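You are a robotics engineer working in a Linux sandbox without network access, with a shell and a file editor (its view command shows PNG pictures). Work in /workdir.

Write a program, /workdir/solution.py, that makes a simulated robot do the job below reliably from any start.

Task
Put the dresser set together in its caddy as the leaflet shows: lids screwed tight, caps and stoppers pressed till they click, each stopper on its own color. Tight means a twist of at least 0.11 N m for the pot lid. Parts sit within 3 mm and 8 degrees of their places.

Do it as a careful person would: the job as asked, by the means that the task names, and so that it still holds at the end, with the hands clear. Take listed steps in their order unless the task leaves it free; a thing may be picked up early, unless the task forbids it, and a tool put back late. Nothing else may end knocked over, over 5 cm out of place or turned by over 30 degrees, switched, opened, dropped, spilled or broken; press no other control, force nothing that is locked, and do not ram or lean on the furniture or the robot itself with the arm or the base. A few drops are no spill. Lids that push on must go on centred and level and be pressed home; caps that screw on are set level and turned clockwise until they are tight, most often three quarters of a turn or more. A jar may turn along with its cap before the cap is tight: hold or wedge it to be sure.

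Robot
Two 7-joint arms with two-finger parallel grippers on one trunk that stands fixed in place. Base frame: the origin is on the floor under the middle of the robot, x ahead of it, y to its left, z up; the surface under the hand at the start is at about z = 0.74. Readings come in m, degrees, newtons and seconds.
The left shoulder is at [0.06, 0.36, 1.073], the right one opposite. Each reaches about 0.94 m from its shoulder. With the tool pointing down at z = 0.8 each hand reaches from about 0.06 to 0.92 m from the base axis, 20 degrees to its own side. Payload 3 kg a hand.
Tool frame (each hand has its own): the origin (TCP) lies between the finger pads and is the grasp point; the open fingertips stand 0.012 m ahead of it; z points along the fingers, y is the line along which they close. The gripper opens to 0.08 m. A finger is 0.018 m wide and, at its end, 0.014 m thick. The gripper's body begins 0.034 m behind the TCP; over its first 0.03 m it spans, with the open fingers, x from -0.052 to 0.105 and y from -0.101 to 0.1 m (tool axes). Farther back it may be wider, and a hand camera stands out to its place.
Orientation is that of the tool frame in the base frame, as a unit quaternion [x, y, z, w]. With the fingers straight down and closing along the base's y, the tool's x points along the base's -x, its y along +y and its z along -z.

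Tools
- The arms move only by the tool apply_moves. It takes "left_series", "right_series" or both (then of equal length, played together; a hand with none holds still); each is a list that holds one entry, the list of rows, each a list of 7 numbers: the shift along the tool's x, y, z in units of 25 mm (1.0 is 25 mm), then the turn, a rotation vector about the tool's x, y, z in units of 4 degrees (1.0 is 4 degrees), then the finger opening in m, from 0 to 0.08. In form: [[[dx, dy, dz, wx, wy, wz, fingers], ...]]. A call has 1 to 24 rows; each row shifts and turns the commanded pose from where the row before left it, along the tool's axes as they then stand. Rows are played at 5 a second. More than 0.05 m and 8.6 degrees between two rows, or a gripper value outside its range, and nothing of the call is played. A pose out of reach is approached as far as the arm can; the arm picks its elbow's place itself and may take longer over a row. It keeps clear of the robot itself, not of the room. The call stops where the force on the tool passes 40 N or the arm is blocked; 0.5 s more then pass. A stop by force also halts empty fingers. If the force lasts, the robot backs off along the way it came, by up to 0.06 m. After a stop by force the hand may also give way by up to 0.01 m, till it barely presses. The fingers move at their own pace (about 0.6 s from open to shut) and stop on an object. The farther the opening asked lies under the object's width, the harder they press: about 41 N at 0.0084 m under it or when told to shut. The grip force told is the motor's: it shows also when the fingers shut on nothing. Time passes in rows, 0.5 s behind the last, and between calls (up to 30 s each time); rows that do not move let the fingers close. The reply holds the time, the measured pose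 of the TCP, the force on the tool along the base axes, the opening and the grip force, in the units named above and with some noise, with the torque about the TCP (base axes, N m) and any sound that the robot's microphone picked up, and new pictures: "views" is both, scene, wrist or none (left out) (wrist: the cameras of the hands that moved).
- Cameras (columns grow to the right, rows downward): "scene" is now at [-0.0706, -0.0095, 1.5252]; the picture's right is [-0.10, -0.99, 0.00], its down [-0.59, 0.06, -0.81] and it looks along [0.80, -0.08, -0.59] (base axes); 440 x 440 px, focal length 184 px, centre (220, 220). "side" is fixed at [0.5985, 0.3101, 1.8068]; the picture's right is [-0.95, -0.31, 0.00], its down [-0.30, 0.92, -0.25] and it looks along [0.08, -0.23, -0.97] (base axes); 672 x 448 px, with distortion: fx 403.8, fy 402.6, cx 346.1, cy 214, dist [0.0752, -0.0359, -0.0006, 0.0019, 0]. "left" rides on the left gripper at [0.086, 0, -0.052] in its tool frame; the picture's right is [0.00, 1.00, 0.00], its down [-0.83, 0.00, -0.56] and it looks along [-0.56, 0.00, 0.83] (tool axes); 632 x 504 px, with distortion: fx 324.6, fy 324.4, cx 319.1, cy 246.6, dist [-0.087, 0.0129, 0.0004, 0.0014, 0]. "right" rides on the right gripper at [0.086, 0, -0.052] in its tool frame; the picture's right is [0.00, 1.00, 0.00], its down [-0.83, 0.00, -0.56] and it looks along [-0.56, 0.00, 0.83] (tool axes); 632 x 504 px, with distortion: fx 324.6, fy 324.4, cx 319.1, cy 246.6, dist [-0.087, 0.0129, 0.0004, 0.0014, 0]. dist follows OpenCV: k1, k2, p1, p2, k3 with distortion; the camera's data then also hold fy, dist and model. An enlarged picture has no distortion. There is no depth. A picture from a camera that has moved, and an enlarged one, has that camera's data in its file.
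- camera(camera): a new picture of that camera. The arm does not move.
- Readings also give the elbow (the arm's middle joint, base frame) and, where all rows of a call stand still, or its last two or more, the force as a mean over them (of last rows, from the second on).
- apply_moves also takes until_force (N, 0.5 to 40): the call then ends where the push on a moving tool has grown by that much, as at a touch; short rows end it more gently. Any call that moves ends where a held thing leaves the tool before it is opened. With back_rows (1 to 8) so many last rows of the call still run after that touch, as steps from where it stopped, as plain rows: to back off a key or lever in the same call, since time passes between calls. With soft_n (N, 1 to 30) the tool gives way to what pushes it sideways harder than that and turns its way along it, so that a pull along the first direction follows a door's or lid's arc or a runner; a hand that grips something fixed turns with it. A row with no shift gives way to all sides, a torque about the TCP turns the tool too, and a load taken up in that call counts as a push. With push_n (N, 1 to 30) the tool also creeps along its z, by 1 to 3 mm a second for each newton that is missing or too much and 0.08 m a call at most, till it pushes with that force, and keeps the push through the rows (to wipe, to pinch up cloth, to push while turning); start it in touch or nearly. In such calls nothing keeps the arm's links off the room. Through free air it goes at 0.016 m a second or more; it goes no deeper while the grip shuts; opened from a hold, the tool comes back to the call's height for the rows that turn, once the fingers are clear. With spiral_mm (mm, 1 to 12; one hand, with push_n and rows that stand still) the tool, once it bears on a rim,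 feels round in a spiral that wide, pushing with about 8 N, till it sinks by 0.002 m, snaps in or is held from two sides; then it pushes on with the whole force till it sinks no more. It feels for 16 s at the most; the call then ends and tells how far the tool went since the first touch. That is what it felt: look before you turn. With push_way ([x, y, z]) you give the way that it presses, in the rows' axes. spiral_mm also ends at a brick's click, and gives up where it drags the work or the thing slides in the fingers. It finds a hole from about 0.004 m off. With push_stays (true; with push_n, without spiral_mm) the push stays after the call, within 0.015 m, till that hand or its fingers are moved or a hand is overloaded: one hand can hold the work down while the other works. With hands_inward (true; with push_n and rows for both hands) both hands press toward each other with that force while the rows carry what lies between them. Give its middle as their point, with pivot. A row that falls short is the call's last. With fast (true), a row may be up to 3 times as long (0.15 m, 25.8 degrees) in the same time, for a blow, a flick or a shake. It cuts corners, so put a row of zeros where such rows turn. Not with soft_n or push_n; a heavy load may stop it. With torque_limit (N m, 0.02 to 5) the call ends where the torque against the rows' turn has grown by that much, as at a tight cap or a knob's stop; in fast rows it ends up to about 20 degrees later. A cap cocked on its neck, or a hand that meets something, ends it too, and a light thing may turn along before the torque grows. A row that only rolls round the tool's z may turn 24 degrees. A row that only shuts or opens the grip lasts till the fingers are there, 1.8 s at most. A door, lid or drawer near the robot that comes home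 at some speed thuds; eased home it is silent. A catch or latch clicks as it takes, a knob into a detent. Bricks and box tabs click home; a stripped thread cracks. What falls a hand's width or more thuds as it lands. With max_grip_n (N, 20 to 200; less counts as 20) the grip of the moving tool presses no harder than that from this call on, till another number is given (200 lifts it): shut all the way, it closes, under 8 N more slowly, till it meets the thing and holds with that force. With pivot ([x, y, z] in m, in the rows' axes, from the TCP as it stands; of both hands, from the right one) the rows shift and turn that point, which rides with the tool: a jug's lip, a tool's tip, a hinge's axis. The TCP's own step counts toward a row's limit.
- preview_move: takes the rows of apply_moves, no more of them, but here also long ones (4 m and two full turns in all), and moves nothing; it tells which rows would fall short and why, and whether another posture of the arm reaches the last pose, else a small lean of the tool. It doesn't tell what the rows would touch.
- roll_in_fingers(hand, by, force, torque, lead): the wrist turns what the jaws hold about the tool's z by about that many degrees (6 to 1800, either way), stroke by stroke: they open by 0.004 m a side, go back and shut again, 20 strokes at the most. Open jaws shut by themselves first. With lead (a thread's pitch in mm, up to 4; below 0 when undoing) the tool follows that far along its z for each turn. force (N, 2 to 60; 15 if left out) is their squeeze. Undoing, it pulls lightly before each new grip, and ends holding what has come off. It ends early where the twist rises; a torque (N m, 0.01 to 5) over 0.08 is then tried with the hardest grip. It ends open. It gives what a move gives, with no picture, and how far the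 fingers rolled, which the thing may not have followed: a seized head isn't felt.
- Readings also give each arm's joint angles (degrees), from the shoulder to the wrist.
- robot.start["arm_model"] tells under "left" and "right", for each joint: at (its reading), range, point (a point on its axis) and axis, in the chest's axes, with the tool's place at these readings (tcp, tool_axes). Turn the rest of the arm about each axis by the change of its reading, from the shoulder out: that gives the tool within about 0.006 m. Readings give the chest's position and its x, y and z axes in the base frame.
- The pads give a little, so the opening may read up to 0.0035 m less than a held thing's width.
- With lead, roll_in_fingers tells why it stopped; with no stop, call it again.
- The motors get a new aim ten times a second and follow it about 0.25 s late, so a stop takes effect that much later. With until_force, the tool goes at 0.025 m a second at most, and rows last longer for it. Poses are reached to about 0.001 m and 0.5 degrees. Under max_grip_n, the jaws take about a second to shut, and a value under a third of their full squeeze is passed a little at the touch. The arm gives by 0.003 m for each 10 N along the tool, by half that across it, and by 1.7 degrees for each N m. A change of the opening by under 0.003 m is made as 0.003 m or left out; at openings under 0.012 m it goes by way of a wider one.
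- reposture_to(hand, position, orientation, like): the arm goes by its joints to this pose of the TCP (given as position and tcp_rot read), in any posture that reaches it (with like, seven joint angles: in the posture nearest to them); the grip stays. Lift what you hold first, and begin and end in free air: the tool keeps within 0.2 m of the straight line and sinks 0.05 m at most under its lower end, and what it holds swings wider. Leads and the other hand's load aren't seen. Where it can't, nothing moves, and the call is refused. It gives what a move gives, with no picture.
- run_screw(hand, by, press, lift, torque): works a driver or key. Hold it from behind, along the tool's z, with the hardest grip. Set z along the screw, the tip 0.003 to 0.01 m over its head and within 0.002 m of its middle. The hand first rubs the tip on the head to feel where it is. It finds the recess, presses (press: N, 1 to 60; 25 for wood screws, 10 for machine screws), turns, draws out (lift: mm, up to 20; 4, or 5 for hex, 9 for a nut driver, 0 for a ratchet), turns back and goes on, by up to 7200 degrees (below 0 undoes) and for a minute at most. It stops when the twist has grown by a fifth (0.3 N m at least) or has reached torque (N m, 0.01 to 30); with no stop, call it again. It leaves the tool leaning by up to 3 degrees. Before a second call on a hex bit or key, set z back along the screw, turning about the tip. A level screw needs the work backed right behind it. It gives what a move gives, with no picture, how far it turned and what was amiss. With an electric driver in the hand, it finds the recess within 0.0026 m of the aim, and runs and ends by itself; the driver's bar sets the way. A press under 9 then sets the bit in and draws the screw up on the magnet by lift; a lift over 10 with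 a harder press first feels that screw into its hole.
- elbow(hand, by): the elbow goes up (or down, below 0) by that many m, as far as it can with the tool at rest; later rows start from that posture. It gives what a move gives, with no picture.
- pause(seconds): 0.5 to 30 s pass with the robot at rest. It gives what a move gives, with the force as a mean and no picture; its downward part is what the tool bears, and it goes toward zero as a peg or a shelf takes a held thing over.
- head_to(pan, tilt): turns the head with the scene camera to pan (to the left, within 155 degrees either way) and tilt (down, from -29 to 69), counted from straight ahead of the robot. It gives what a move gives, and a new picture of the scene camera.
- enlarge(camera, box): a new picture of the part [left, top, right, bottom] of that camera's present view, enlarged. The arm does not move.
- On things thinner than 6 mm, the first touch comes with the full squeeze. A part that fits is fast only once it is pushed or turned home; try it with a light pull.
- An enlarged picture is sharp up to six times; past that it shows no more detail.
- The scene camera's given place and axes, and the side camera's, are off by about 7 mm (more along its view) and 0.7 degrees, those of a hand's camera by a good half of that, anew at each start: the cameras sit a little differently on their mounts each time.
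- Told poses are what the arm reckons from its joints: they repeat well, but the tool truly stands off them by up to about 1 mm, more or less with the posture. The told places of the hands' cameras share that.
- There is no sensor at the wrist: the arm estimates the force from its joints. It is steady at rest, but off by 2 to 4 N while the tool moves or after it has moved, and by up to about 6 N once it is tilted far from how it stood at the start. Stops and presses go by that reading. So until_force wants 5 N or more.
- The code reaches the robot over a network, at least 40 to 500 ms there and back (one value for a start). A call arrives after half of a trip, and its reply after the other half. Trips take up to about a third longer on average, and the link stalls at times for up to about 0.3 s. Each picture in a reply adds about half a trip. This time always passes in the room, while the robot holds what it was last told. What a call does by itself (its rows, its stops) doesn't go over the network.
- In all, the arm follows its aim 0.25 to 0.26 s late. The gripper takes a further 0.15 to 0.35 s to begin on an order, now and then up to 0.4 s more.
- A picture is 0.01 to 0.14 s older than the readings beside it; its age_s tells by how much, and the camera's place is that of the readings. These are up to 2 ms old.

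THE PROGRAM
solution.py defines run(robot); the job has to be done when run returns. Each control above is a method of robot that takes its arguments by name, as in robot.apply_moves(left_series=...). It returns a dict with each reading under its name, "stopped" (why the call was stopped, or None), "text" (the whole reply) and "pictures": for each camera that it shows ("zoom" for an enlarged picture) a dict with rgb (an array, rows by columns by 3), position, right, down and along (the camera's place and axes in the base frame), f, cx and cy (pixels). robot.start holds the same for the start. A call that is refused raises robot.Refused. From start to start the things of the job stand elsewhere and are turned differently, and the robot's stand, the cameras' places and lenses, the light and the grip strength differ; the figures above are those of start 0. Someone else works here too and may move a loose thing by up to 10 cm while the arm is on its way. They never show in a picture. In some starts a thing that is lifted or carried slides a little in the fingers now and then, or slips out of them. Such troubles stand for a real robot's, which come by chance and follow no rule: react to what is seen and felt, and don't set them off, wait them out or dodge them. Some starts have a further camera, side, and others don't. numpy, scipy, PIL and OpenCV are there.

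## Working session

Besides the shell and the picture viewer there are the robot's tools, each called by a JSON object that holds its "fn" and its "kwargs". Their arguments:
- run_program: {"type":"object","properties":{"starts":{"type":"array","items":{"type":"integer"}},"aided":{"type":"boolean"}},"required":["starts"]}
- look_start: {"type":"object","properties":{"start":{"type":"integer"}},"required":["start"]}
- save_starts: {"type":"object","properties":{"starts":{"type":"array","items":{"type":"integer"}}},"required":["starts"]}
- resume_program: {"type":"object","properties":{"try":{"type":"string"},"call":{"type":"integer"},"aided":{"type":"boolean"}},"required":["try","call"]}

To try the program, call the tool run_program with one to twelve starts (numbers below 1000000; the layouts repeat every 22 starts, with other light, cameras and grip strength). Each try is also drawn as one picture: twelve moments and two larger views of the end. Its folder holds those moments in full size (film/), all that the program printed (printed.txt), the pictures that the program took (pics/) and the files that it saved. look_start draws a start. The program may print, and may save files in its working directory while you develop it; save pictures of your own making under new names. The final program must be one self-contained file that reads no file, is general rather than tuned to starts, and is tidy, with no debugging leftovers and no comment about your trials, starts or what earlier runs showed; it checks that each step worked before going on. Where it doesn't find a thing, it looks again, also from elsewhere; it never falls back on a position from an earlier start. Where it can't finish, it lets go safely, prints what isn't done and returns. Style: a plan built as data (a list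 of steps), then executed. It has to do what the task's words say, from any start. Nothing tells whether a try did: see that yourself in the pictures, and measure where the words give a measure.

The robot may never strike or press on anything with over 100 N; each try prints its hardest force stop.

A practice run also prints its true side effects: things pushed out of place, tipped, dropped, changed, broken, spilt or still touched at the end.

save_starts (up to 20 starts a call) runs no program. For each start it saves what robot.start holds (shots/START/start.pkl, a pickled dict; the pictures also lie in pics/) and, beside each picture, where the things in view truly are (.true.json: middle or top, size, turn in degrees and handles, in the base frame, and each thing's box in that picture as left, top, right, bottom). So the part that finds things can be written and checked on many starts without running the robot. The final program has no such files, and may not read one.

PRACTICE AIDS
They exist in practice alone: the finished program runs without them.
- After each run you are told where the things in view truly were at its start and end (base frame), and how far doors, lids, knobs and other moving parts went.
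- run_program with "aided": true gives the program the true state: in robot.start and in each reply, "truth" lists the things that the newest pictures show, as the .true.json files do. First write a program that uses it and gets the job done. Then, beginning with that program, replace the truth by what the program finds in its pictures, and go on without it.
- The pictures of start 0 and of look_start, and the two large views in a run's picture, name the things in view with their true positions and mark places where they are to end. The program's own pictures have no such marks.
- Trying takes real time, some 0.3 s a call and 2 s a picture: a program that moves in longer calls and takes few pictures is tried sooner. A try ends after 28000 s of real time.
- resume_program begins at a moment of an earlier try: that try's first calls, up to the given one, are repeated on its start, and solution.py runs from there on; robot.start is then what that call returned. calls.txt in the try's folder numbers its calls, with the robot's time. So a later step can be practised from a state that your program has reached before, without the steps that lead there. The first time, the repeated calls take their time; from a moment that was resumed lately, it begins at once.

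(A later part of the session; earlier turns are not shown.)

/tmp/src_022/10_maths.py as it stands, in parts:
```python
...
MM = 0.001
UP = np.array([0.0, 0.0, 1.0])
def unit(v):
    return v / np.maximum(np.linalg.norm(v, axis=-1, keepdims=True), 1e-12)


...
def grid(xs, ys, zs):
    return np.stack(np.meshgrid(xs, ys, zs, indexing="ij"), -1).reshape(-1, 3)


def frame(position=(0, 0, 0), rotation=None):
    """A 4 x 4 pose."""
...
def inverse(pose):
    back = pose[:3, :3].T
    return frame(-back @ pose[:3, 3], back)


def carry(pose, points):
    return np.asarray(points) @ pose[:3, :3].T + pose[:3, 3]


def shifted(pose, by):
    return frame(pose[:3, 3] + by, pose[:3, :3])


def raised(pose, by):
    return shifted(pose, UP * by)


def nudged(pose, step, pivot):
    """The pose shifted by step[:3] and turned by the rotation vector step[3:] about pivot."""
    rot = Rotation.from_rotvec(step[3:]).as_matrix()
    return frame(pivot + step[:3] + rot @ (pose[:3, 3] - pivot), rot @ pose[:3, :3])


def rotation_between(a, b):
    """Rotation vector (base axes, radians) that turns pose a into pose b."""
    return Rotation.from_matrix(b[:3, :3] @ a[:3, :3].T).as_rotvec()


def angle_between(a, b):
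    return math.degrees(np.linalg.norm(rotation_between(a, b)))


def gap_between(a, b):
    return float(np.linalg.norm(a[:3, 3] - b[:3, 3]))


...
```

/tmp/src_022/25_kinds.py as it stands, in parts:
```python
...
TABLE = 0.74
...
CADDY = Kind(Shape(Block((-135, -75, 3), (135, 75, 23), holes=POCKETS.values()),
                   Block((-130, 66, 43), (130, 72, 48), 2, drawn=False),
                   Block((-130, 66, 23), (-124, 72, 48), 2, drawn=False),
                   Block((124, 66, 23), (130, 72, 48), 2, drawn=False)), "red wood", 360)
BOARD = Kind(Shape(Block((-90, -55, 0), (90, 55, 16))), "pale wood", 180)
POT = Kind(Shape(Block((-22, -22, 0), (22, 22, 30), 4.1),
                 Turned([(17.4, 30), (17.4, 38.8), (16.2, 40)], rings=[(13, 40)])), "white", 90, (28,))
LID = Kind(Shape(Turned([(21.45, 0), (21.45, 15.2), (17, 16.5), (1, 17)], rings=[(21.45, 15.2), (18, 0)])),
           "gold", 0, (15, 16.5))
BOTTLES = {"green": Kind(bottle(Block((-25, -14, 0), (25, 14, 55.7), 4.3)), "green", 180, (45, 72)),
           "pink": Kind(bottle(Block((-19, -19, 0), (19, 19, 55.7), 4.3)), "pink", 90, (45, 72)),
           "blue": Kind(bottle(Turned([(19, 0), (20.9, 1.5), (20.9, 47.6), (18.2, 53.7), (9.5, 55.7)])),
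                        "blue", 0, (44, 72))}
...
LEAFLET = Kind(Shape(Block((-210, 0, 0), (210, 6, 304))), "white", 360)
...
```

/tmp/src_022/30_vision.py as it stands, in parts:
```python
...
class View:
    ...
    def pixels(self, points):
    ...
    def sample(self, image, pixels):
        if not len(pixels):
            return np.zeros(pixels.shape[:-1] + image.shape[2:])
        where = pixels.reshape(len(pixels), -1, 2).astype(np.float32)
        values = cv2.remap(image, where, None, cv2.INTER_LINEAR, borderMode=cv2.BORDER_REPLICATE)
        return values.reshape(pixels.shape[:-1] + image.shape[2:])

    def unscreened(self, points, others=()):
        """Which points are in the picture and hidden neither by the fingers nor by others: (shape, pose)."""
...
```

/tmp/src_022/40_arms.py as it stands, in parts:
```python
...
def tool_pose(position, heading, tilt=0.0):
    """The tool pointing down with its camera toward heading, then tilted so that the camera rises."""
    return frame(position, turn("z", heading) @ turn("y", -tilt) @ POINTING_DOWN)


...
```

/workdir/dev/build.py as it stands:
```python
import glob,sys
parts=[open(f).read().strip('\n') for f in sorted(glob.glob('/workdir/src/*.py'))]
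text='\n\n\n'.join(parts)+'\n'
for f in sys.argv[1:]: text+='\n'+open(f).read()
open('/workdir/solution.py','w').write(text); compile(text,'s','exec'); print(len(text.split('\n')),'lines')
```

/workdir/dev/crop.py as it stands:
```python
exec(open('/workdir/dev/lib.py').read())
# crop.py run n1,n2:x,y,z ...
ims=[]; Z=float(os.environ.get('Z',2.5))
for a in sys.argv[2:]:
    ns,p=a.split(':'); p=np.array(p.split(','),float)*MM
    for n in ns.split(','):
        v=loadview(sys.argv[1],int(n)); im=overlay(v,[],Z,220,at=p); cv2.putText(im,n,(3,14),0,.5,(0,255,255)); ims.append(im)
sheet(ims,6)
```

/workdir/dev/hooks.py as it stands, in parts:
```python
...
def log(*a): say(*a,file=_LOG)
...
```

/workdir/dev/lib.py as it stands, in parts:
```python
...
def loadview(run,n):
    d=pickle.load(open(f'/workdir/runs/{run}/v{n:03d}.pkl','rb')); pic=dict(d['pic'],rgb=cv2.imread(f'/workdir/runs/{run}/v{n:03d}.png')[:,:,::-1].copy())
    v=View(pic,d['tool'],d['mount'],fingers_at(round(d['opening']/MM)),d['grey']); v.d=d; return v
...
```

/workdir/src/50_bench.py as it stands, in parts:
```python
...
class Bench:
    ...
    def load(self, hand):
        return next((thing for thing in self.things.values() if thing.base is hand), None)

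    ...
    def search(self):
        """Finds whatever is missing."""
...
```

```bash
cd /workdir && python - <<'E'
import glob,re
# all cap placings: grip opening, LOWERED d, and whether followed by "isn't in its place"
for d in sorted(glob.glob('runs/0[12]*')):
    try: L=open(d+'/log.txt').read().split('\n')
    except: continue
    for i,l in enumerate(L):
        if 'LOWERED' in l and 'cap' in l:
            g=re.search(r'g([\d.]+)/([\d.]+)',L[i-1]); nxt=' '.join(L[i+1:i+12])
            bad="isn't in its place" in nxt.split('=====')[0]
            m=re.search(r'\((.*?)\)',L[i-1])
            print(d[5:],l.strip()[8:70],g.group(0) if g else None,'BAD' if bad else '',sep=' | ')
E
```

```text
010_start6 | left cap d=[0.05 0.45 0.91] F=[ 0.7 -0.3  1.3] touch | g21.0/24.9 | 
010_start6 | right cap d=[0.65 0.54 0.75] F=[ 0.1 -1.2  4.2] NO TOUCH | g20.3/25.0 | 
012_start0 | left cap d=[0.4  0.14 0.01] F=[-0.3  0.2  4.6] NO TOUCH | g21.0/41.2 | 
012_start0 | right cap d=[-0.22  0.17  1.33] F=[-0.1  0.8  1.8] touch | g20.3/40.4 | 
012_start2 | left cap d=[ 1.14 -0.21  0.55] F=[-1.8 -0.1  0.6] touch | g20.7/44.0 | 
012_start2 | right cap d=[0.49 0.21 1.43] F=[-1.9 -3.   1.1] touch | g20.1/44.1 | BAD
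012_start3 | left cap d=[ 0.05 -0.08 -0.05] F=[ 0.  -1.6  0.9] NO TOUCH | g21.0/34.8 | 
012_start3 | right cap d=[-0.18  0.37  1.27] F=[-1.7 -1.4 -1.2] touch | g21.0/35.0 | 
012_start4 | left cap d=[ 0.37 -0.16  1.04] F=[-1.   0.1  0.8] touch | g21.0/44.1 | 
012_start4 | right cap d=[ 0.21 -0.43  1.32] F=[0.4 1.  0.1] touch | g21.0/44.9 | 
012_start5 | left cap d=[-0.13  0.1   0.71] F=[-0.7 -2.4  0.9] touch | g20.4/42.0 | 
012_start5 | right cap d=[ 0.18 -0.14  0.2 ] F=[-2.3 -1.3  4.1] NO TOUCH | g21.0/42.6 | 
016_start11 | left cap d=[-0.03 -0.32  0.41] F=[-1.2  0.1  1.2] touch | g20.4/20.8 | 
016_start11 | right cap d=[ 0.76 -0.19  0.39] F=[-0.9  0.4  1.9] touch | g21.0/20.1 | 
016_start13 | left cap d=[ 0.17  0.76 -0.09] F=[ 0.3 -3.1  0.8] touch | g20.8/19.8 | 
016_start13 | right cap d=[0.43 0.11 0.37] F=[-0.2 -0.9  0.6] touch | g21.0/19.4 | 
016_start15 | left cap d=[0.59 0.55 0.41] F=[-0.4 -2.   1.7] touch | g20.1/18.3 | 
016_start15 | right cap d=[ 0.04 -0.39  0.14] F=[-1.2 -1.2  3.9] NO TOUCH | g20.1/18.0 | 
016_start16 | left cap d=[ 0.64  0.19 -0.36] F=[-0.6 -0.7 -0.7] touch | g20.3/18.4 | 
016_start16 | right cap d=[ 0.21 -0.65  0.24] F=[ 0.6 -0.9 -0.7] touch | g21.0/18.7 | 
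016_start18 | left cap d=[-0.16  0.75 -0.15] F=[-0.7 -0.8  2.8] touch | g20.3/18.7 | 
016_start18 | right cap d=[ 0.2  -0.14 -0.07] F=[ 0.  -0.1  1.6] touch | g20.3/18.0 | 
016_start19 | left cap d=[ 0.2   0.7  -0.09] F=[-3.6  0.   2.5] NO TOUCH | g21.0/20.0 | 
016_start19 | right cap d=[ 0.23  0.97 -0.54] F=[ 1.6 -0.1  2. ] NO TOUCH | g21.0/20.2 | 
016_start21 | left cap d=[ 0.34  0.54 -0.54] F=[0.6 0.4 0.3] touch | g20.5/16.4 | 
016_start21 | right cap d=[ 0.16 -0.26 -0.09] F=[-1.2  0.2  2.9] NO TOUCH | g20.8/17.4 | 
018_start0 | right cap d=[ 0.47 -0.22 -0.28] F=[-0.1  1.4  0.5] touch | g20.3/18.9 | 
020_start2 | left cap d=[-0.91  0.15  0.08] F=[-0.9  0.4  1. ] touch | g20.2/17.3 | 
020_start2 | right cap d=[ 0.79 -0.57  0.13] F=[-0.8 -0.4  0.6] touch | g20.7/17.3 | 
020_start5 | left cap d=[-1.21  0.41  0.1 ] F=[ 0.2 -0.7 -0.1] touch | g21.0/16.6 | 
020_start5 | right cap d=[ 1.25 -0.72 -0.28] F=[ 0.4 -1.7  3.5] NO TOUCH | g20.7/21.3 | 
021_start9 | left cap d=[-0.03 -0.69  1.79] F=[-0.8  1.   0. ] touch | g20.0/18.0 | 
021_start9 | left cap d=[ 0.74  0.28 29.95] F=[-0.4 -0.2  0.5] touch | g20.4/18.6 | 
021_start9 | left cap d=[ 0.96  0.85 29.6 ] F=[-1.4 -0.3  0.9] touch | g20.4/18.7 | 
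021_start9 | left cap d=[ 0.37  0.86 29.28] F=[-0.9 -0.6  0.1] touch | g20.4/17.4 | 
021_start9 | right cap d=[ 0.63 -0.17  0.02] F=[-0.4 -1.3  3.9] NO TOUCH | g20.7/18.7 | 
022_start18 | left cap d=[-0.06 -0.38  2.34] F=[0.9 1.3 0.5] touch | g19.9/17.4 | 
022_start18 | left cap d=[-0.3  -0.78  2.67] F=[0.8 2.  0.2] touch | g19.9/18.7 | 
022_start18 | left cap d=[ 0.47 -0.66  2.66] F=[ 0.9  2.  -0.3] touch | g19.9/19.1 | 
022_start18 | left cap d=[-0.04  0.9   2.8 ] F=[-0.8 -0.9  1.6] touch | g20.1/18.1 | 
022_start18 | left cap d=[-0.01 -0.71  4.5 ] F=[ 0.1  0.8 -0.4] touch | g19.9/20.4 | 
022_start18 | left cap d=[ 0.57 -0.54 30.66] F=[ 0.6 -0.1  1.2] touch | g19.9/19.8 | 
022_start18 | left cap d=[ 0.43  0.75 30.82] F=[-0.3  0.9  1.3] touch | g19.9/19.7 | 
022_start18 | right cap d=[ 0.36  0.46 -0.12] F=[-1.8 -2.5  2. ] touch | g21.0/19.4 | 
022_start9 | left cap d=[-0.06  0.47  0.18] F=[ 0.6 -1.6  0.3] touch | g20.0/17.5 | 
022_start9 | left cap d=[ 0.45 -0.59  0.54] F=[ 0.1  1.3 -0.3] touch | g20.0/17.3 | 
022_start9 | left cap d=[ 0.44  0.19 -0.16] F=[-0.3 -1.3  1.1] touch | g21.1/19.0 | 
022_start9 | right cap d=[ 0.99 -0.26  0.07] F=[-1.6 -0.9  4.5] NO TOUCH | g20.7/18.0 | 
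023_start10 | right cap d=[ 0.34  0.03 -0.31] F=[-2.1 -0.2  4. ] touch | g20.3/20.2 | BAD
023_start10 | right cap d=[ 0.47  0.19 -0.44] F=[-2.5 -1.2  6.6] NO TOUCH | g20.6/20.3 | BAD
023_start10 | right cap d=[ 0.72 -0.51 -0.18] F=[-0.3  0.2  5.2] NO TOUCH | g20.6/20.4 | BAD
023_start10 | right cap d=[ 0.34  0.08 -0.24] F=[-0.3 -0.5  0.1] touch | g20.6/19.8 | 
023_start13 | left cap d=[-0.04  0.28 -0.11] F=[ 0.4 -1.1  1.3] touch | g21.0/20.6 | 
023_start13 | right cap d=[-0.24  1.02 -0.13] F=[ 0.1 -1.7  2.2] touch | g20.8/19.9 | BAD
023_start13 | right cap d=[ 0.24 -0.26  0.04] F=[-0.7 -1.5  2.3] touch | g20.8/20.1 | BAD
023_start13 | right cap d=[ 0.33  0.27 -0.2 ] F=[-0.4 -1.6  4.1] NO TOUCH | g20.8/19.6 | BAD
023_start6 | left cap d=[ 0.17  0.01 -0.3 ] F=[0.1 0.5 3.4] NO TOUCH | g21.0/19.8 | 
023_start6 | right cap d=[ 0.05 -0.31  0.55] F=[0.4 1.4 1.3] touch | g19.8/19.2 | 
023_start6 | right cap d=[ 0.86 -0.3   2.36] F=[0.6 1.2 1.3] touch | g20.4/19.2 | 
023_start6 | right cap d=[0.56 0.1  1.55] F=[1.2 0.3 0.9] touch | g20.2/18.2 | 
023_start6 | right cap d=[0.32 0.13 1.94] F=[0.  1.8 0.1] touch | g20.0/19.5 | 
023_start6 | right cap d=[0.19 0.06 1.87] F=[0.7 1.1 0.7] touch | g20.2/19.6 | 
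```

```bash
cd /workdir && sed -n 538,548p runs/023_start13/calls.txt | cut -c1-200; grep -n "right cap" runs/023_start10/log.txt | cut -c1-200 | head -12; grep -A6 "LOWERED right cap" runs/012_start2/log.txt | cut -c1-200
cat > /tmp/exp.py <<'E'
import numpy as np, cv2
MODE='x'
def run(robot):
    def mv(rows,**k):
        r=robot.apply_moves(right_series=[[[a/25,b/25,c/25,0,0,d/4,f/1e3] for a,b,c,d,f in rows]],**k)
        print(np.round(np.array(r['right_position'])*1e3,1),r['right_ft_force'],r['right_opening'],r['stopped'],r.get('heard'))
        return r
    ims=[]
    def look(f):
        r=mv([(0,0,0,0,f)],views='wrist'); im=r['pictures']['right']['rgb'][100:460,170:470,::-1]; ims.append(im)
    look(0)
    mv([(0,0,0,0,29)],max_grip_n=20); look(29)
    for f in (33,37,41):
        mv([(0,0,0,0,f)]); look(f)
    mv([(0,0,-14,0,41)]*4); look(41)
    cv2.imwrite('exp.png',np.hstack(ims))
E
cp /tmp/exp.py solution.py
```

```text
538 1611.2 s apply_moves
539 1615.0 s apply_moves
540 1617.1 s apply_moves
541 1618.1 s apply_moves
542 1623.1 s apply_moves
543 1624.4 s apply_moves
544 1626.0 s apply_moves
545 1627.0 s apply_moves
546 1628.9 s apply_moves
547 1630.5 s apply_moves
548 1632.0 s apply_moves
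1409:===== set right cap [716] t=2380.4
1410:  ROUTE right cap right cost 0.7 h 29 w 20.9 pick (749.6,-351.8,773.5|-149.3,180.0) place (704.6,-10.8,806.9|-129.3,180.0) goal (704.6,-10.8,777.9|-39.3,0.0) last True 0.0s
1414:      follow right cap d=[ 0.02 -0.15  0.  ] -> (749.3,-351.9,744.5|-59.3,0.0) seen 0.66 edges 0.68 paint 0.79
1419:      follow right cap d=[-0.12  0.    0.  ] -> (749.5,-352.0,744.4|-59.3,0.0) seen 0.67 edges 0.75 paint 0.87
1435:  LOWERED right cap d=[ 0.34  0.03 -0.31] F=[-2.1 -0.2  4. ] touch
1442:  MISHAP [729] v319 the right cap isn't in its place
1443:  HEIGHT right cap (0.9,0.2,28.8|-0.0,0.0) seen 0.91 edges 0.24 paint 0.06
1446:===== set right cap [731] t=2409.3
1447:  ROUTE right cap right cost 0.2 h 29 w 20.6 pick (705.3,-10.5,915.9|-129.4,179.9) place (705.0,-11.0,806.3|-129.4,179.7) goal (705.5,-10.6,777.7|-39.4,0.0) last True 0.0s
1460:  LOWERED right cap d=[ 0.47  0.19 -0.44] F=[-2.5 -1.2  6.6] NO TOUCH
1467:  MISHAP [738] v322 the right cap isn't in its place
1468:  HEIGHT right cap (-0.7,-0.1,27.5|0.1,0.0) seen 0.87 edges 0.27 paint 0.05
  LOWERED right cap d=[0.49 0.21 1.43] F=[-1.9 -3.   1.1] touch
    [313] t=917.7 right (711.5,-32.3,807.1|-114.3,179.9) F[-0.7 -1.6 -0.3] T[ 1.7 -0.7  0.9]e-1 g28.1/0.0 j7 -28.4 []
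    [314] t=919.3 right (710.9,-32.1,861.4|-114.3,179.8) F[-1.   0.7 -1.3] T[-0.4  0.2 -0.3]e-1 g28.1/0.1 j7 -29.1 []
    [315] t=920.3 right (711.1,-31.9,861.7|-114.2,179.7) F[-1.3  0.8 -1.1] T[-0.4  0.1  0. ]e-1 g28.1/0.1 j7 -29.1 []
    view 131 right call 315 t=920.3 tool (711.1,-31.9,861.7|-114.2,179.7)
      follow caddy d=[0.23 0.12 0.26] -> (749.6,-17.8,740.2|-99.3,0.0) seen 0.35 edges 0.87 paint 0.90
      follow right lipstick unseen
```

{"fn": "resume_program", "kwargs": {"try": "023_start13", "call": 542, "aided": true}}

```text
start 13: the program ran to its end; ended at 1637 s after 11 calls; force stops 0; side effects: ds stopper blue broken; ds cover1 is still touched; picture: runs/024_start13/film.png
truly, at the start (base frame, m): dresser caddy middle [0.789, -0.038, 0.764], turned -100.0 degrees; scent bottle middle [0.768, 0.315, 0.775], turned -103.0 degrees; scent bottle middle [0.914, 0.361, 0.775], turned -98.0 degrees; scent bottle middle [0.828, 0.216, 0.775], turned -109.0 degrees; cream pot middle [0.585, 0.172, 0.76], turned -76.0 degrees; open lipstick middle [0.697, -0.236, 0.773], turned -75.0 degrees; cream pot middle [0.577, 0.311, 0.76], turned -81.0 degrees; open lipstick middle [0.709, -0.279, 0.773], turned -75.0 degrees; bottle stopper middle [0.669, -0.364, 0.765], turned -75.0 degrees; bottle stopper middle [0.643, -0.267, 0.765], turned -75.0 degrees; bottle stopper middle [0.656, -0.316, 0.765], turned -75.0 degrees; pot lid middle [0.886, -0.256, 0.748], turned -56.0 degrees; lipstick cap middle [0.72, -0.321, 0.763], turned -75.0 degrees; pot lid middle [0.836, -0.337, 0.748], turned -84.0 degrees; lipstick cap middle [0.732, -0.364, 0.763], turned -75.0 degrees
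truly, at the end (base frame, m): dresser caddy middle [0.787, -0.038, 0.764], turned -102.0 degrees; scent bottle middle [0.836, 0.038, 0.783], turned 169.0 degrees; scent bottle middle [0.82, -0.044, 0.783], turned -124.0 degrees; scent bottle middle [0.803, -0.127, 0.783], turned 79.0 degrees; cream pot middle [0.734, -0.121, 0.768], turned -103.0 degrees; open lipstick middle [0.756, -0.009, 0.777], turned -57.0 degrees; cream pot middle [0.77, 0.059, 0.768], turned -11.0 degrees; open lipstick middle [0.748, -0.052, 0.777], turned -168.0 degrees; bottle stopper middle [0.836, 0.038, 0.828], turned 122.0 degrees; bottle stopper middle [-11.049, 8.556, -59.994], turned 26.0 degrees; bottle stopper middle [0.803, -0.127, 0.828], turned -55.0 degrees; pot lid middle [0.77, 0.059, 0.787], turned 128.0 degrees; lipstick cap middle [0.756, -0.009, 0.795], turned -26.0 degrees; pot lid middle [0.734, -0.121, 0.787], turned 114.0 degrees; lipstick cap middle [0.74, -0.059, 0.852], turned -56.0 degrees; stopper board middle [0.685, -0.308, 0.748], turned -75.0 degrees
[747.5 -51.3 806.1] [0.2, -1.8, 2.2] 0.0208 None None
[747.4 -51.6 806.3] [-0.2, -2.0, 1.7] 0.0288 None None
[747.4 -51.6 806.3] [-0.2, -1.8, 1.7] 0.0288 None None
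[747.6 -51.6 806.2] [0.0, -1.7, 1.2] 0.0327 None None
[747.6 -51.6 806.3] [-0.1, -1.6, 1.4] 0.0327 None None
[747.6 -51.5 806.2] [-0.1, -1.6, 1.4] 0.0366 None None
[747.7 -51.5 806.3] [-0.1, -1.7, 1.4] 0.0366 None None
[747.8 -51.5 806.2] [0.0, -1.6, 1.4] 0.0405 None None
[747.8 -51.5 806.3] [0.0, -1.6, 1.3] 0.0405 None None
[747.5 -52.3 862.5] [0.0, -1.0, 0.7] 0.0406 None None
[747.5 -52.3 862. ] [0.1, -0.8, 0.7] 0.0406 None None
```

View /workdir/runs/024_start13/exp.png

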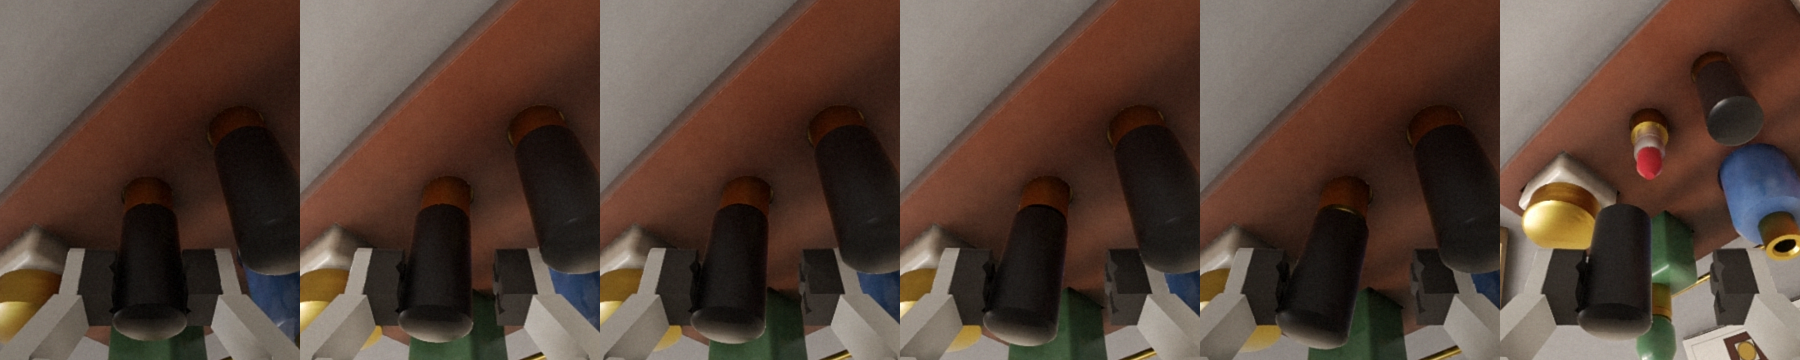

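```bash
cd /workdir && cat > solution.py <<'E'
import numpy as np, cv2
def run(robot):
    def mv(rows,**k):
        r=robot.apply_moves(right_series=[[[a/25,b/25,c/25,0,0,d/4,f/1e3] for a,b,c,d,f in rows]],**k)
        return r
    ims=[]
    def look(f,t):
        r=mv([(0,0,0,0,f)],views='wrist'); im=r['pictures']['right']['rgb'][140:460,190:450,::-1].copy(); cv2.putText(im,t,(3,16),0,.6,(0,255,255)); ims.append(im)
        print(t,r['right_ft_force'])
    mv([(0,0,0,0,29)],max_grip_n=20)
    mv([(3,0,0,0,29)]*2); look(29,'x+6')
    mv([(-3,0,0,0,29)]*4); look(29,'x-6')
    mv([(4,0,0,0,29)]*4); look(29,'x+10')
    mv([(-4,0,0,0,29)]*5); look(29,'x-10')
    mv([(5,0,0,0,29)]*2); look(29,'0')
    mv([(0,0,-14,0,29)]*4); look(29,'up')
    cv2.imwrite('exp.png',np.hstack(ims))
E
```

```text
(no output)
```

{"fn": "resume_program", "kwargs": {"try": "023_start13", "call": 542, "aided": true}}

```text
start 13: the program ran to its end; ended at 1640 s after 13 calls; force stops 0; side effects: ds stopper blue broken; picture: runs/025_start13/film.png
truly, at the start (base frame, m): dresser caddy middle [0.789, -0.038, 0.764], turned -100.0 degrees; scent bottle middle [0.768, 0.315, 0.775], turned -103.0 degrees; scent bottle middle [0.914, 0.361, 0.775], turned -98.0 degrees; scent bottle middle [0.828, 0.216, 0.775], turned -109.0 degrees; cream pot middle [0.585, 0.172, 0.76], turned -76.0 degrees; open lipstick middle [0.697, -0.236, 0.773], turned -75.0 degrees; cream pot middle [0.577, 0.311, 0.76], turned -81.0 degrees; open lipstick middle [0.709, -0.279, 0.773], turned -75.0 degrees; bottle stopper middle [0.669, -0.364, 0.765], turned -75.0 degrees; bottle stopper middle [0.643, -0.267, 0.765], turned -75.0 degrees; bottle stopper middle [0.656, -0.316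, 0.765], turned -75.0 degrees; pot lid middle [0.886, -0.256, 0.748], turned -56.0 degrees; lipstick cap middle [0.72, -0.321, 0.763], turned -75.0 degrees; pot lid middle [0.836, -0.337, 0.748], turned -84.0 degrees; lipstick cap middle [0.732, -0.364, 0.763], turned -75.0 degrees
truly, at the end (base frame, m): dresser caddy middle [0.787, -0.038, 0.764], turned -102.0 degrees; scent bottle middle [0.836, 0.038, 0.783], turned 169.0 degrees; scent bottle middle [0.82, -0.044, 0.783], turned -124.0 degrees; scent bottle middle [0.803, -0.127, 0.783], turned 79.0 degrees; cream pot middle [0.734, -0.121, 0.768], turned -103.0 degrees; open lipstick middle [0.756, -0.009, 0.777], turned -57.0 degrees; cream pot middle [0.77, 0.059, 0.768], turned -11.0 degrees; open lipstick middle [0.748, -0.053, 0.777], turned -158.0 degrees; bottle stopper middle [0.836, 0.038, 0.828], turned 122.0 degrees; bottle stopper middle [-11.049, 8.556, -59.994], turned 26.0 degrees; bottle stopper middle [0.803, -0.127, 0.828], turned -55.0 degrees; pot lid middle [0.77, 0.059, 0.787], turned 128.0 degrees; lipstick cap middle [0.756, -0.009, 0.795], turned -26.0 degrees; pot lid middle [0.734, -0.121, 0.787], turned 114.0 degrees; lipstick cap middle [0.748, -0.053, 0.796], turned -56.0 degrees; stopper board middle [0.685, -0.308, 0.748], turned -75.0 degrees
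x+6 [2.0, -2.9, 2.5]
x-6 [-2.4, 2.6, 2.7]
x+10 [0.8, -1.5, 1.1]
x-10 [-0.4, -1.5, 1.7]
0 [1.6, -2.8, 0.8]
up [1.7, -2.1, -0.8]
```

View /workdir/runs/025_start13/exp.png

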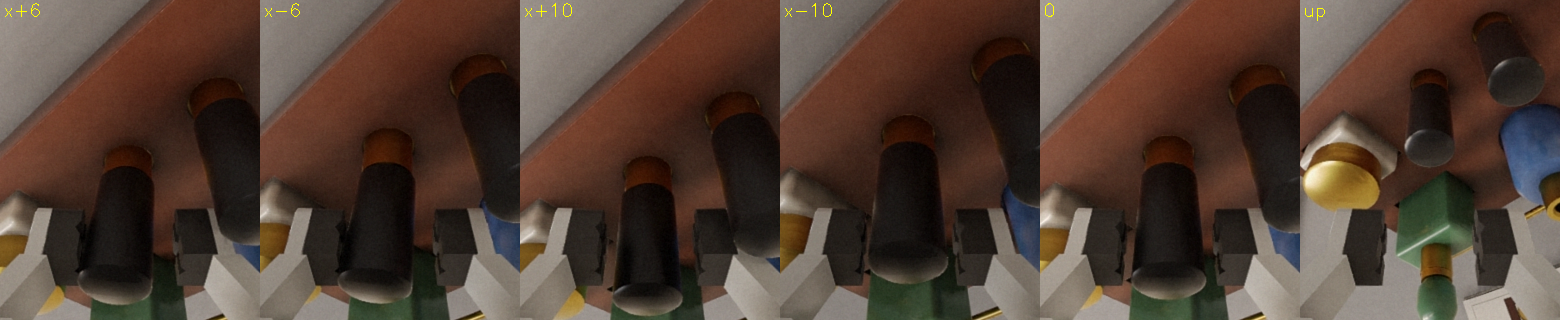

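```bash
cd /workdir && cat > /tmp/exp2.py <<'E'
def run(robot):
    S={}
    def note(r):
        S['pose']=frame(r['right_position'],Rotation.from_quat(r['right_tcp_rot']).as_matrix()); S['r']=r; return r
    note(robot.start)
    def move(goal,f,step=0.004,**k):
        a=S['pose']; n=math.ceil(max(gap_between(a,goal)/step,angle_between(a,goal)/6,1)); st=inverse(a)@goal
        rv=rotation_between(a,goal); ps=[nudged(a,np.r_[goal[:3,3]-a[:3,3],rv]*s,a[:3,3]) for s in np.arange(1,n+1)/n]; rows=[]
        for p,q in zip([a]+ps,ps):
            d=inverse(p)@q; rows.append([float(v) for v in (*d[:3,3]/.025,*Rotation.from_matrix(d[:3,:3]).as_rotvec(degrees=True)/4,f)])
        return note(robot.apply_moves(right_series=[rows],**k))
    home=S['pose'][:3,3].copy()
    def cap():
        r=move(S['pose'],.029,views='wrist')
        c=[t for t in r['truth'] if 'cap' in str(t.get('name',t.get('what'))) and abs(t['middle'][1]+.052)<.02][0]
        return c
    def strip():
        p=S['pose']; x=unit(p[:3,0]*[1,1,0])
        for s in (1,-1,0): move(shifted(p,x*s*.010),.029)
    move(S['pose'],.029,max_grip_n=20); strip(); c=cap(); print(c); rest=np.array(c['middle']); rng=np.random.default_rng(0)
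    for tilt,off,up in ((0,0,0),(14,0,0),(-14,0,0),(0,0,5)):
        out=[]
        for k in range(14):
            yaw=[v for kk,v in c.items() if 'turn' in kk][0]; rel=rng.uniform(-2,2); h=yaw+rel; h+=30*round((124-h)/30)
            g=tool_pose(home+UP*up*MM,h,tilt); move(g,.029); move(g,.029); move(S['pose'],0.0); w=S['r']['right_opening']; move(raised(S['pose'],.003),0.0); move(raised(S['pose'],-.0035),0.0); move(S['pose'],.029)
            c=cap(); d=np.linalg.norm((np.array(c['middle'])-rest)[:2])*1e3; out.append(f"{rel:.1f}:{w*1e3:.1f}:{d:.1f}")
            if d>1.6: strip(); c=cap(); out[-1]+=f"*>{np.linalg.norm((np.array(c['middle'])-rest)[:2])*1e3:.1f}"
        print(tilt,off,up,*out)
E
python dev/build.py /tmp/exp2.py
```

```text
1861 lines
```

{"fn": "resume_program", "kwargs": {"try": "023_start13", "call": 542, "aided": true}}

```text
start 13: the program crashed; ended at 1630 s after 5 calls; force stops 0; side effects: ds stopper blue broken; ds cover1 is still touched; ds stick1 does not stay where it was left; ds cover1 does not stay where it was left; picture: runs/026_start13/film.png
truly, at the start (base frame, m): dresser caddy middle [0.789, -0.038, 0.764], turned -100.0 degrees; scent bottle middle [0.768, 0.315, 0.775], turned -103.0 degrees; scent bottle middle [0.914, 0.361, 0.775], turned -98.0 degrees; scent bottle middle [0.828, 0.216, 0.775], turned -109.0 degrees; cream pot middle [0.585, 0.172, 0.76], turned -76.0 degrees; open lipstick middle [0.697, -0.236, 0.773], turned -75.0 degrees; cream pot middle [0.577, 0.311, 0.76], turned -81.0 degrees; open lipstick middle [0.709, -0.279, 0.773], turned -75.0 degrees; bottle stopper middle [0.669, -0.364, 0.765], turned -75.0 degrees; bottle stopper middle [0.643, -0.267, 0.765],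 turned -75.0 degrees; bottle stopper middle [0.656, -0.316, 0.765], turned -75.0 degrees; pot lid middle [0.886, -0.256, 0.748], turned -56.0 degrees; lipstick cap middle [0.72, -0.321, 0.763], turned -75.0 degrees; pot lid middle [0.836, -0.337, 0.748], turned -84.0 degrees; lipstick cap middle [0.732, -0.364, 0.763], turned -75.0 degrees
truly, at the end (base frame, m): dresser caddy middle [0.787, -0.038, 0.764], turned -102.0 degrees; scent bottle middle [0.836, 0.038, 0.783], turned 169.0 degrees; scent bottle middle [0.82, -0.044, 0.783], turned -124.0 degrees; scent bottle middle [0.803, -0.127, 0.783], turned 79.0 degrees; cream pot middle [0.733, -0.121, 0.768], turned -103.0 degrees; open lipstick middle [0.756, -0.009, 0.777], turned -57.0 degrees; cream pot middle [0.77, 0.059, 0.768], turned -11.0 degrees; open lipstick middle [0.748, -0.054, 0.778], turned -165.0 degrees; bottle stopper middle [0.836, 0.038, 0.828], turned 122.0 degrees; bottle stopper middle [-11.049, 8.556, -59.994], turned 26.0 degrees; bottle stopper middle [0.803, -0.127, 0.828], turned -55.0 degrees; pot lid middle [0.77, 0.059, 0.787], turned 128.0 degrees; lipstick cap middle [0.756, -0.009, 0.795], turned -26.0 degrees; pot lid middle [0.733, -0.121, 0.787], turned 114.0 degrees; lipstick cap middle [0.747, -0.056, 0.797], turned -56.0 degrees; stopper board middle [0.685, -0.308, 0.748], turned -75.0 degrees
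Traceback (most recent call last):
  File "solution.py", line 1852, in run
    move(S['pose'],.029,max_grip_n=20); strip(); c=cap(); print(c); rest=np.array(c['middle']); rng=np.random.default_rng(0)
                                                   ~~~^^
  File "solution.py", line 1847, in cap
    c=[t for t in r['truth'] if 'cap' in str(t.get('name',t.get('what'))) and abs(t['middle'][1]+.052)<.02][0]
                                                                                  ~^^^^^^^^^^
KeyError: 'middle'
```

```bash
cd /workdir && python - <<'E'
import pickle,glob
for f in sorted(glob.glob('runs/023_start13/v229.pkl')):
    t=pickle.load(open(f,'rb'))['truth']
    print(type(t),len(t)); 
    for x in t:
        if 'cap' in str(x) : print(x)
E
```

```text
<class 'list'> 16
{'name': 'lipstick cap', 'centre': [0.756, -0.009, 0.795], 'size': [0.021, 0.021, 0.038], 'yaw': -26.0, 'tilt': 0, 'foot_top_z': [0.776, 0.814]}
{'name': 'lipstick cap', 'centre': [0.748, -0.053, 0.831], 'size': [0.021, 0.021, 0.038], 'yaw': -56.0, 'tilt': 0, 'foot_top_z': [0.812, 0.85]}
```

```bash
cd /workdir && python - <<'E'
s=open('/tmp/exp2.py').read()
a=s.index("    def cap():")
s=s[:a]+'''    def cap(f=.029):
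        r=move(S['pose'],f,views='wrist')
        return [t for t in r['truth'] if t['name']=='lipstick cap' and abs(t['centre'][1]+.052)<.02][0]
    rest=np.array([.7478,-.0526,0])
    def off(c): return np.linalg.norm((np.array(c['centre'])-rest)[:2])*1e3
    def stuck():
        c=cap(.035); return off(c)>2.2
    def strip():
        p=S['pose']; x=unit(p[:3,0]*[1,1,0]); t=''
        for amp in (8,10,12,14,14,14):
            for s in (1,-1,0): move(shifted(p,x*s*amp*MM),.035)
            t+=f'/{amp}'
            if not stuck(): break
        return t
    move(S['pose'],.029,max_grip_n=20); print('first',stuck(),strip()); c=cap(); print(c); rng=np.random.default_rng(0)
    for tilt,up in ((0,0),(14,0),(0,5)):
        out=[]
        for k in range(16):
            yaw=c['yaw']; rel=rng.uniform(-2,2); h=yaw+rel; h+=30*round((124-h)/30)
            g=tool_pose(home+UP*up*MM,h,tilt); move(g,.029); move(g,.029); move(S['pose'],0.0); w=S['r']['right_opening']; move(raised(S['pose'],.003),0.0); move(raised(S['pose'],-.0035),0.0); move(S['pose'],.035)
            c=cap(.035); out.append(f"{rel:.1f}:{w*1e3:.1f}:{off(c):.1f}")
            if off(c)>2.2: out[-1]+='*'+strip(); c=cap()
        print(tilt,up,*out)
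'''
open('/tmp/exp2.py','w').write(s)
E
python dev/build.py /tmp/exp2.py
```

```text
1868 lines
```

{"fn": "resume_program", "kwargs": {"try": "023_start13", "call": 542, "aided": true}}

```text
start 13: the program ran to its end; ended at 2067 s after 365 calls; force stops 0; side effects: ds stopper blue broken; picture: runs/027_start13/film.png
truly, at the start (base frame, m): dresser caddy middle [0.789, -0.038, 0.764], turned -100.0 degrees; scent bottle middle [0.768, 0.315, 0.775], turned -103.0 degrees; scent bottle middle [0.914, 0.361, 0.775], turned -98.0 degrees; scent bottle middle [0.828, 0.216, 0.775], turned -109.0 degrees; cream pot middle [0.585, 0.172, 0.76], turned -76.0 degrees; open lipstick middle [0.697, -0.236, 0.773], turned -75.0 degrees; cream pot middle [0.577, 0.311, 0.76], turned -81.0 degrees; open lipstick middle [0.709, -0.279, 0.773], turned -75.0 degrees; bottle stopper middle [0.669, -0.364, 0.765], turned -75.0 degrees; bottle stopper middle [0.643, -0.267, 0.765], turned -75.0 degrees; bottle stopper middle [0.656, -0.316, 0.765], turned -75.0 degrees; pot lid middle [0.886, -0.256, 0.748], turned -56.0 degrees; lipstick cap middle [0.72, -0.321, 0.763], turned -75.0 degrees; pot lid middle [0.836, -0.337, 0.748], turned -84.0 degrees; lipstick cap middle [0.732, -0.364, 0.763], turned -75.0 degrees
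truly, at the end (base frame, m): dresser caddy middle [0.787, -0.038, 0.764], turned -102.0 degrees; scent bottle middle [0.836, 0.038, 0.783], turned 169.0 degrees; scent bottle middle [0.82, -0.044, 0.783], turned -124.0 degrees; scent bottle middle [0.803, -0.127, 0.783], turned 79.0 degrees; cream pot middle [0.733, -0.121, 0.768], turned -103.0 degrees; open lipstick middle [0.756, -0.009, 0.777], turned -57.0 degrees; cream pot middle [0.77, 0.059, 0.768], turned -11.0 degrees; open lipstick middle [0.748, -0.052, 0.777], turned -158.0 degrees; bottle stopper middle [0.836, 0.038, 0.828], turned 122.0 degrees; bottle stopper middle [-11.049, 8.556, -59.994], turned 26.0 degrees; bottle stopper middle [0.803, -0.127, 0.828], turned -55.0 degrees; pot lid middle [0.77, 0.059, 0.787], turned 128.0 degrees; lipstick cap middle [0.756, -0.009, 0.795], turned -26.0 degrees; pot lid middle [0.733, -0.121, 0.787], turned 114.0 degrees; lipstick cap middle [0.748, -0.051, 0.796], turned -46.0 degrees; stopper board middle [0.685, -0.308, 0.748], turned -75.0 degrees
first True /8/10
{'name': 'lipstick cap', 'centre': [0.748, -0.052, 0.796], 'size': [0.021, 0.021, 0.038], 'yaw': -59.0, 'tilt': 0, 'foot_top_z': [0.777, 0.815]}
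0 0 0.5:21.0:0.6 -0.9:21.0:0.6 -1.8:21.0:0.6 -1.9:21.0:0.6 1.3:21.0:0.6 1.7:21.0:0.6 0.4:21.0:0.6 0.9:21.0:0.6 0.2:21.0:1.6 1.7:21.0:1.6 1.3:21.0:5.4*/8 -2.0:21.0:0.6 1.4:21.0:0.6 -1.9:20.8:4.5*/8/10/12 0.9:21.0:0.6 -1.3:21.0:0.6
14 0 1.5:21.0:0.6 0.2:21.0:0.6 -0.8:21.0:0.6 -0.3:21.0:0.6 -1.9:21.0:0.4 -1.5:21.0:0.6 0.7:21.0:0.6 0.6:21.0:0.6 0.5:21.0:0.6 -0.5:21.0:0.6 2.0:21.0:0.6 1.9:21.0:0.6 0.7:21.0:0.6 0.6:21.0:0.6 0.8:21.0:0.6 -0.4:21.0:0.6
0 5 -1.5:20.6:0.6 0.9:20.6:0.6 0.1:20.5:0.6 -0.8:20.6:0.6 -0.1:20.5:0.6 1.6:20.6:0.6 1.7:20.6:0.6 -0.6:20.6:1.6 0.3:20.6:0.6 -0.7:20.5:1.0 0.4:20.6:0.6 -0.6:20.6:0.6 -0.4:20.6:0.6 1.6:20.6:1.0 -1.1:20.6:1.0 0.5:20.6:1.6
```

```bash
cd /workdir && grep -h SLID runs/01[2-9]*/log.txt runs/02*/log.txt | awk '{$1=$1};1' | cut -c1-62 | sort -u | head -50; python dev/crop.py 023_start10 227,228,229:523,132,748 234,235,236:417,-72,852 251,252,253:545,49,781 306,307,308:521,165,750
```

```text
held d=[ 0.17 -0.13 -0.23] rot=[0. 4.32 0.23] -> (757.1,-77.8,
held d=[ 0.2 -0.13 -0.26] rot=[0.03 4.36 0.25] -> (761.4,-77.6
held d=[ 0.21 0.06 -8.58] rot=[ 0. 26.79 0. ] -> (631.5,213.9,
held d=[ 0.71 0.16 -0.69] rot=[ 0.03 -4.55 0.01] -> (840.4,-12
held d=[ 0.95 -0.06 -1.58] rot=[ 0.02 -5.21 -0.01] -> (602.1,-
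held d=[ 1.02 0.01 -1.63] rot=[-0.01 -5.77 0.01] -> (596.4,-20
held d=[ 1.16 0.26 -2.11] rot=[ 0.09 -12.92 0.05] -> (838.1,-1
held d=[ 1.31 0.03 -1.62] rot=[-0.02 -5.65 0.01] -> (602.2,-17
held d=[ 1.37 0.03 -1.68] rot=[-0. -5.25 0. ] -> (602.3,-178.2
held d=[ 1.59 0.34 -1.12] rot=[-0.27 -4.43 0.19] -> (785.5,-42
held d=[ 1.62 0.35 -1.12] rot=[-0.28 -4.32 0.2 ] -> (784.4,-42
held d=[ 1.64 0.15 -1.18] rot=[-0.01 -4.18 0. ] -> (843.8,-124
held d=[ 1.65 -0.08 -1.36] rot=[-0.02 -4.12 0.01] -> (745.2,-2
held d=[ 1.79 -0.31 -1.47] rot=[ 0.08 -5.52 -0.07] -> (745.1,-
held d=[ 1.92 0.47 -1.43] rot=[-0.08 -4.26 0.06] -> (606.3,-88
held d=[ 2.03 -0.15 -1.34] rot=[-0.11 -7.8 0.1 ] -> (859.4,-27
held d=[ 2.43 -0.08 0.69] rot=[ 0. 13.1 -0. ] -> (678.3,-174.5
held d=[ 2.57 -0.05 0.59] rot=[-0. 13.16 -0.05] -> (681.7,-174
held d=[ 3.07 -0.23 -1.99] rot=[ 0.04 -3.85 -0.04] -> (717.4,-
held d=[ 3.24 -0.24 -2.22] rot=[ 0.06 -5.18 -0.05] -> (717.8,-
held d=[ 3.26 -0.11 -2.21] rot=[ 0.09 -3.97 -0.06] -> (716.7,-
held d=[ 3.48 0. -2.09] rot=[ 0.13 -2.43 -0.07] -> (716.6,-25.
held d=[ 3.78 -0.07 -3.27] rot=[-0.01 -5.45 -0.01] -> (839.2,-
held d=[-0.09 -0.04 4.93] rot=[ 0.25 -1.02 -0.23] -> (728.8,78
held d=[-0.29 -0.06 -0.49] rot=[ 0.07 4.49 -0.06] -> (757.8,-7
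held d=[-0.39 -0.08 -0.4 ] rot=[0.08 4.5 0.1 ] -> (756.9,-76.3
held d=[-1.71 0.4 8.21] rot=[ 0.16 -0.07 0.11] -> (767.1,57.3,
held d=[-1.71 0.4 8.22] rot=[ 0.17 -0.07 0.12] -> (768.9,58.9,
held d=[-1.72 0.4 8.23] rot=[ 0.16 -0.07 0.13] -> (768.2,57.6,
held d=[-13.26 0.15 8.95] rot=[ 0.01 -25.44 0.02] -> (593.2,-1
held d=[-3.24 -0.2 2.85] rot=[ 0.26 3.52 -0.01] -> (709.2,10.9
held d=[-3.48 -0.08 -3.73] rot=[ 0.04 -0.01 -0.12] -> (612.0,1
held d=[-3.88 0.05 2.62] rot=[0.02 4.46 0.01] -> (839.3,-26.3,
held d=[-4.62 0.07 -1.57] rot=[ 0.09 -7.4 0.12] -> (638.0,131.
held d=[-7.4 -0.16 -7.26] rot=[-0.05 -0.05 -0.02] -> (610.5,19
held d=[-8.77 0.01 -8.68] rot=[ 0.05 0.02 -0.09] -> (611.8,19.
held d=[0.01 0.26 4.18] rot=[ 0.06 -0.06 0.16] -> (694.8,-99.8
held d=[0.14 0.27 4.12] rot=[0.08 0.03 0.12] -> (694.0,-100.0,
held d=[0.43 0.04 3.72] rot=[-0.01 -0.21 -0.01] -> (737.5,-121
held d=[0.44 0.03 3.71] rot=[ 0. -0.19 -0. ] -> (737.9,-122.5,
held d=[0.46 0.04 3.72] rot=[-0. -0.16 0. ] -> (737.5,-123.4,7
```

View /workdir/view/a.png

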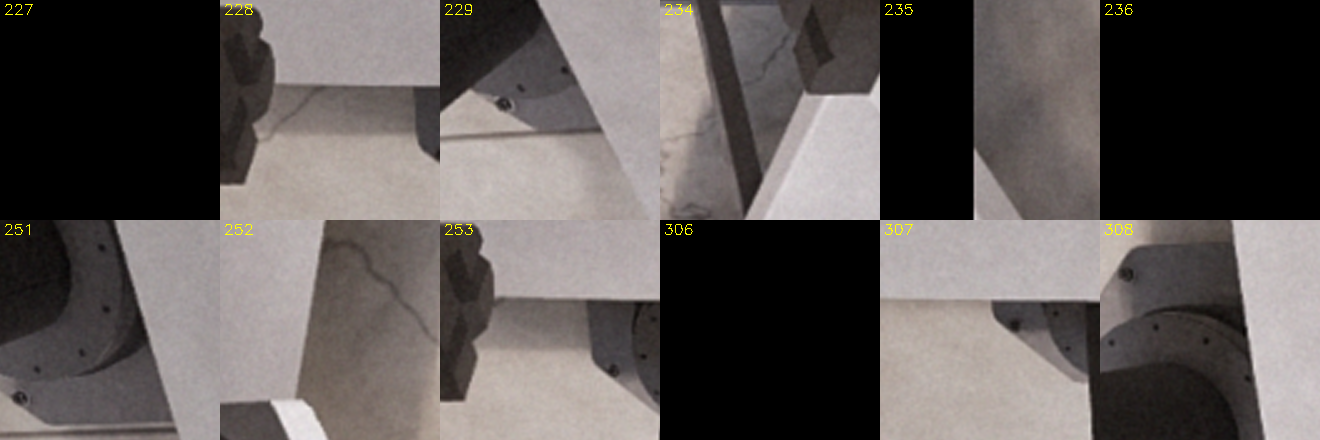

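```bash
cd /workdir && cat > dev/t_edge.py <<'E'
exec(open('/workdir/dev/lib.py').read())
def near_edge(views, corners):
    (x, y0), (_, y1) = corners
    xs = x - np.arange(0.015, 0.3, 0.002)
    points = grid(xs, np.linspace(y0, y1, 60), [TABLE]).reshape(len(xs), -1, 3)
    out=[]
    for view in views:
        ahead, behind = (view.pixels(points + (d, 0, 0)) for d in (0.004, -0.004))
        step = np.linalg.norm(view.sample(view.hues, ahead) - view.sample(view.hues, behind), axis=-1)
        shown = view.unscreened(points.reshape(-1, 3)).reshape(step.shape)
        out.append((np.minimum(step,0.2)*shown).sum(1)/np.maximum(shown.sum(1),15))
    s=np.mean(out,0); return xs[s.argmax()], s.max(), np.median(s), np.sort(s[np.abs(xs-xs[s.argmax()])>0.015])[-1]
import re
for d in sorted(glob.glob('/workdir/runs/016*')+glob.glob('/workdir/runs/02[0-3]*')+glob.glob('/workdir/runs/013*')):
    run=os.path.basename(d); L=open(d+'/log.txt').read()
    ns=[int(n) for n in re.findall(r'STOCK v(\d+)',L.split('=====')[0])]
    if not ns: continue
    try:
        vs=[loadview(run,n) for n in ns[:2]]; st=loadview(run,ns[-1]+1).d['state']
    except Exception as e: print(run,e); continue
    kinds={'caddy':CADDY,'board':BOARD,'leaflet':LEAFLET,'pot':POT,'lid':LID,'bottle':BOTTLES['blue']}
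    pts=np.vstack([carry(p,kinds[n.split()[-1]].shape.skin) for n,(p,_,_) in st.items() if n.split()[-1] in kinds]); f=pts[pts[:,2]<TABLE+.03,:2]
    c=(f.min(0),f.max(0)); e=near_edge(vs,c); print(run,c[0],c[1],'edge %.3f %.2f %.2f %.2f'%e,'gap %.0f'%((c[0][0]-e[0])*1e3))
E
python dev/t_edge.py
```

```text
013_start1 [ 0.56 -0.43] [1.02 0.44] edge 0.529 0.19 0.00 0.01 gap 27
013_start10 [ 0.58 -0.42] [1.04 0.44] edge 0.529 0.19 0.00 0.01 gap 49
013_start2 [ 0.59 -0.42] [1.01 0.39] edge 0.529 0.18 0.00 0.02 gap 57
013_start7 [ 0.6 -0.4] [0.98 0.4 ] edge 0.530 0.20 0.00 0.02 gap 67
013_start8 [ 0.58 -0.4 ] [1.03 0.38] edge 0.531 0.20 0.00 0.02 gap 45
013_start9 [ 0.57 -0.42] [0.98 0.32] edge 0.531 0.19 0.00 0.02 gap 43
016_start11 [ 0.55 -0.37] [1.07 0.42] edge 0.529 0.20 0.00 0.02 gap 19
016_start12 [ 0.58 -0.41] [1.08 0.35] edge 0.531 0.20 0.00 0.02 gap 49
016_start13 [ 0.55 -0.41] [1.11 0.38] edge 0.529 0.19 0.00 0.02 gap 21
016_start14 [Errno 2] No such file or directory: '/workdir/runs/016_start14/v069.pkl'
016_start15 [ 0.59 -0.36] [1.04 0.43] edge 0.529 0.20 0.00 0.01 gap 61
016_start16 [ 0.56 -0.39] [1.04 0.41] edge 0.531 0.20 0.00 0.03 gap 31
016_start17 [ 0.55 -0.41] [1.02 0.41] edge 0.530 0.20 0.00 0.02 gap 19
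016_start18 [ 0.65 -0.42] [0.96 0.35] edge 0.531 0.19 0.00 0.02 gap 115
016_start19 [ 0.59 -0.43] [1.01 0.44] edge 0.531 0.20 0.00 0.02 gap 59
016_start20 [ 0.59 -0.47] [1.03 0.44] edge 0.532 0.20 0.00 0.02 gap 55
016_start21 [ 0.59 -0.43] [1.07 0.43] edge 0.532 0.19 0.00 0.02 gap 59
020_start2 [ 0.59 -0.42] [1.01 0.39] edge 0.529 0.18 0.00 0.01 gap 57
020_start5 [ 0.55 -0.39] [1.09 0.39] edge 0.532 0.20 0.00 0.02 gap 17
021_start18 [ 0.65 -0.42] [0.96 0.35] edge 0.531 0.19 0.00 0.02 gap 115
021_start9 [ 0.57 -0.42] [0.98 0.32] edge 0.529 0.19 0.00 0.02 gap 45
022_start18 [ 0.65 -0.42] [0.96 0.35] edge 0.531 0.19 0.00 0.02 gap 115
022_start9 [ 0.57 -0.42] [0.98 0.32] edge 0.531 0.19 0.00 0.02 gap 43
023_start10 [ 0.58 -0.42] [1.04 0.44] edge 0.528 0.19 0.00 0.01 gap 49
023_start13 [ 0.55 -0.41] [1.11 0.38] edge 0.530 0.19 0.00 0.01 gap 21
023_start6 [ 0.55 -0.44] [0.97 0.4 ] edge 0.529 0.19 0.00 0.01 gap 25
```

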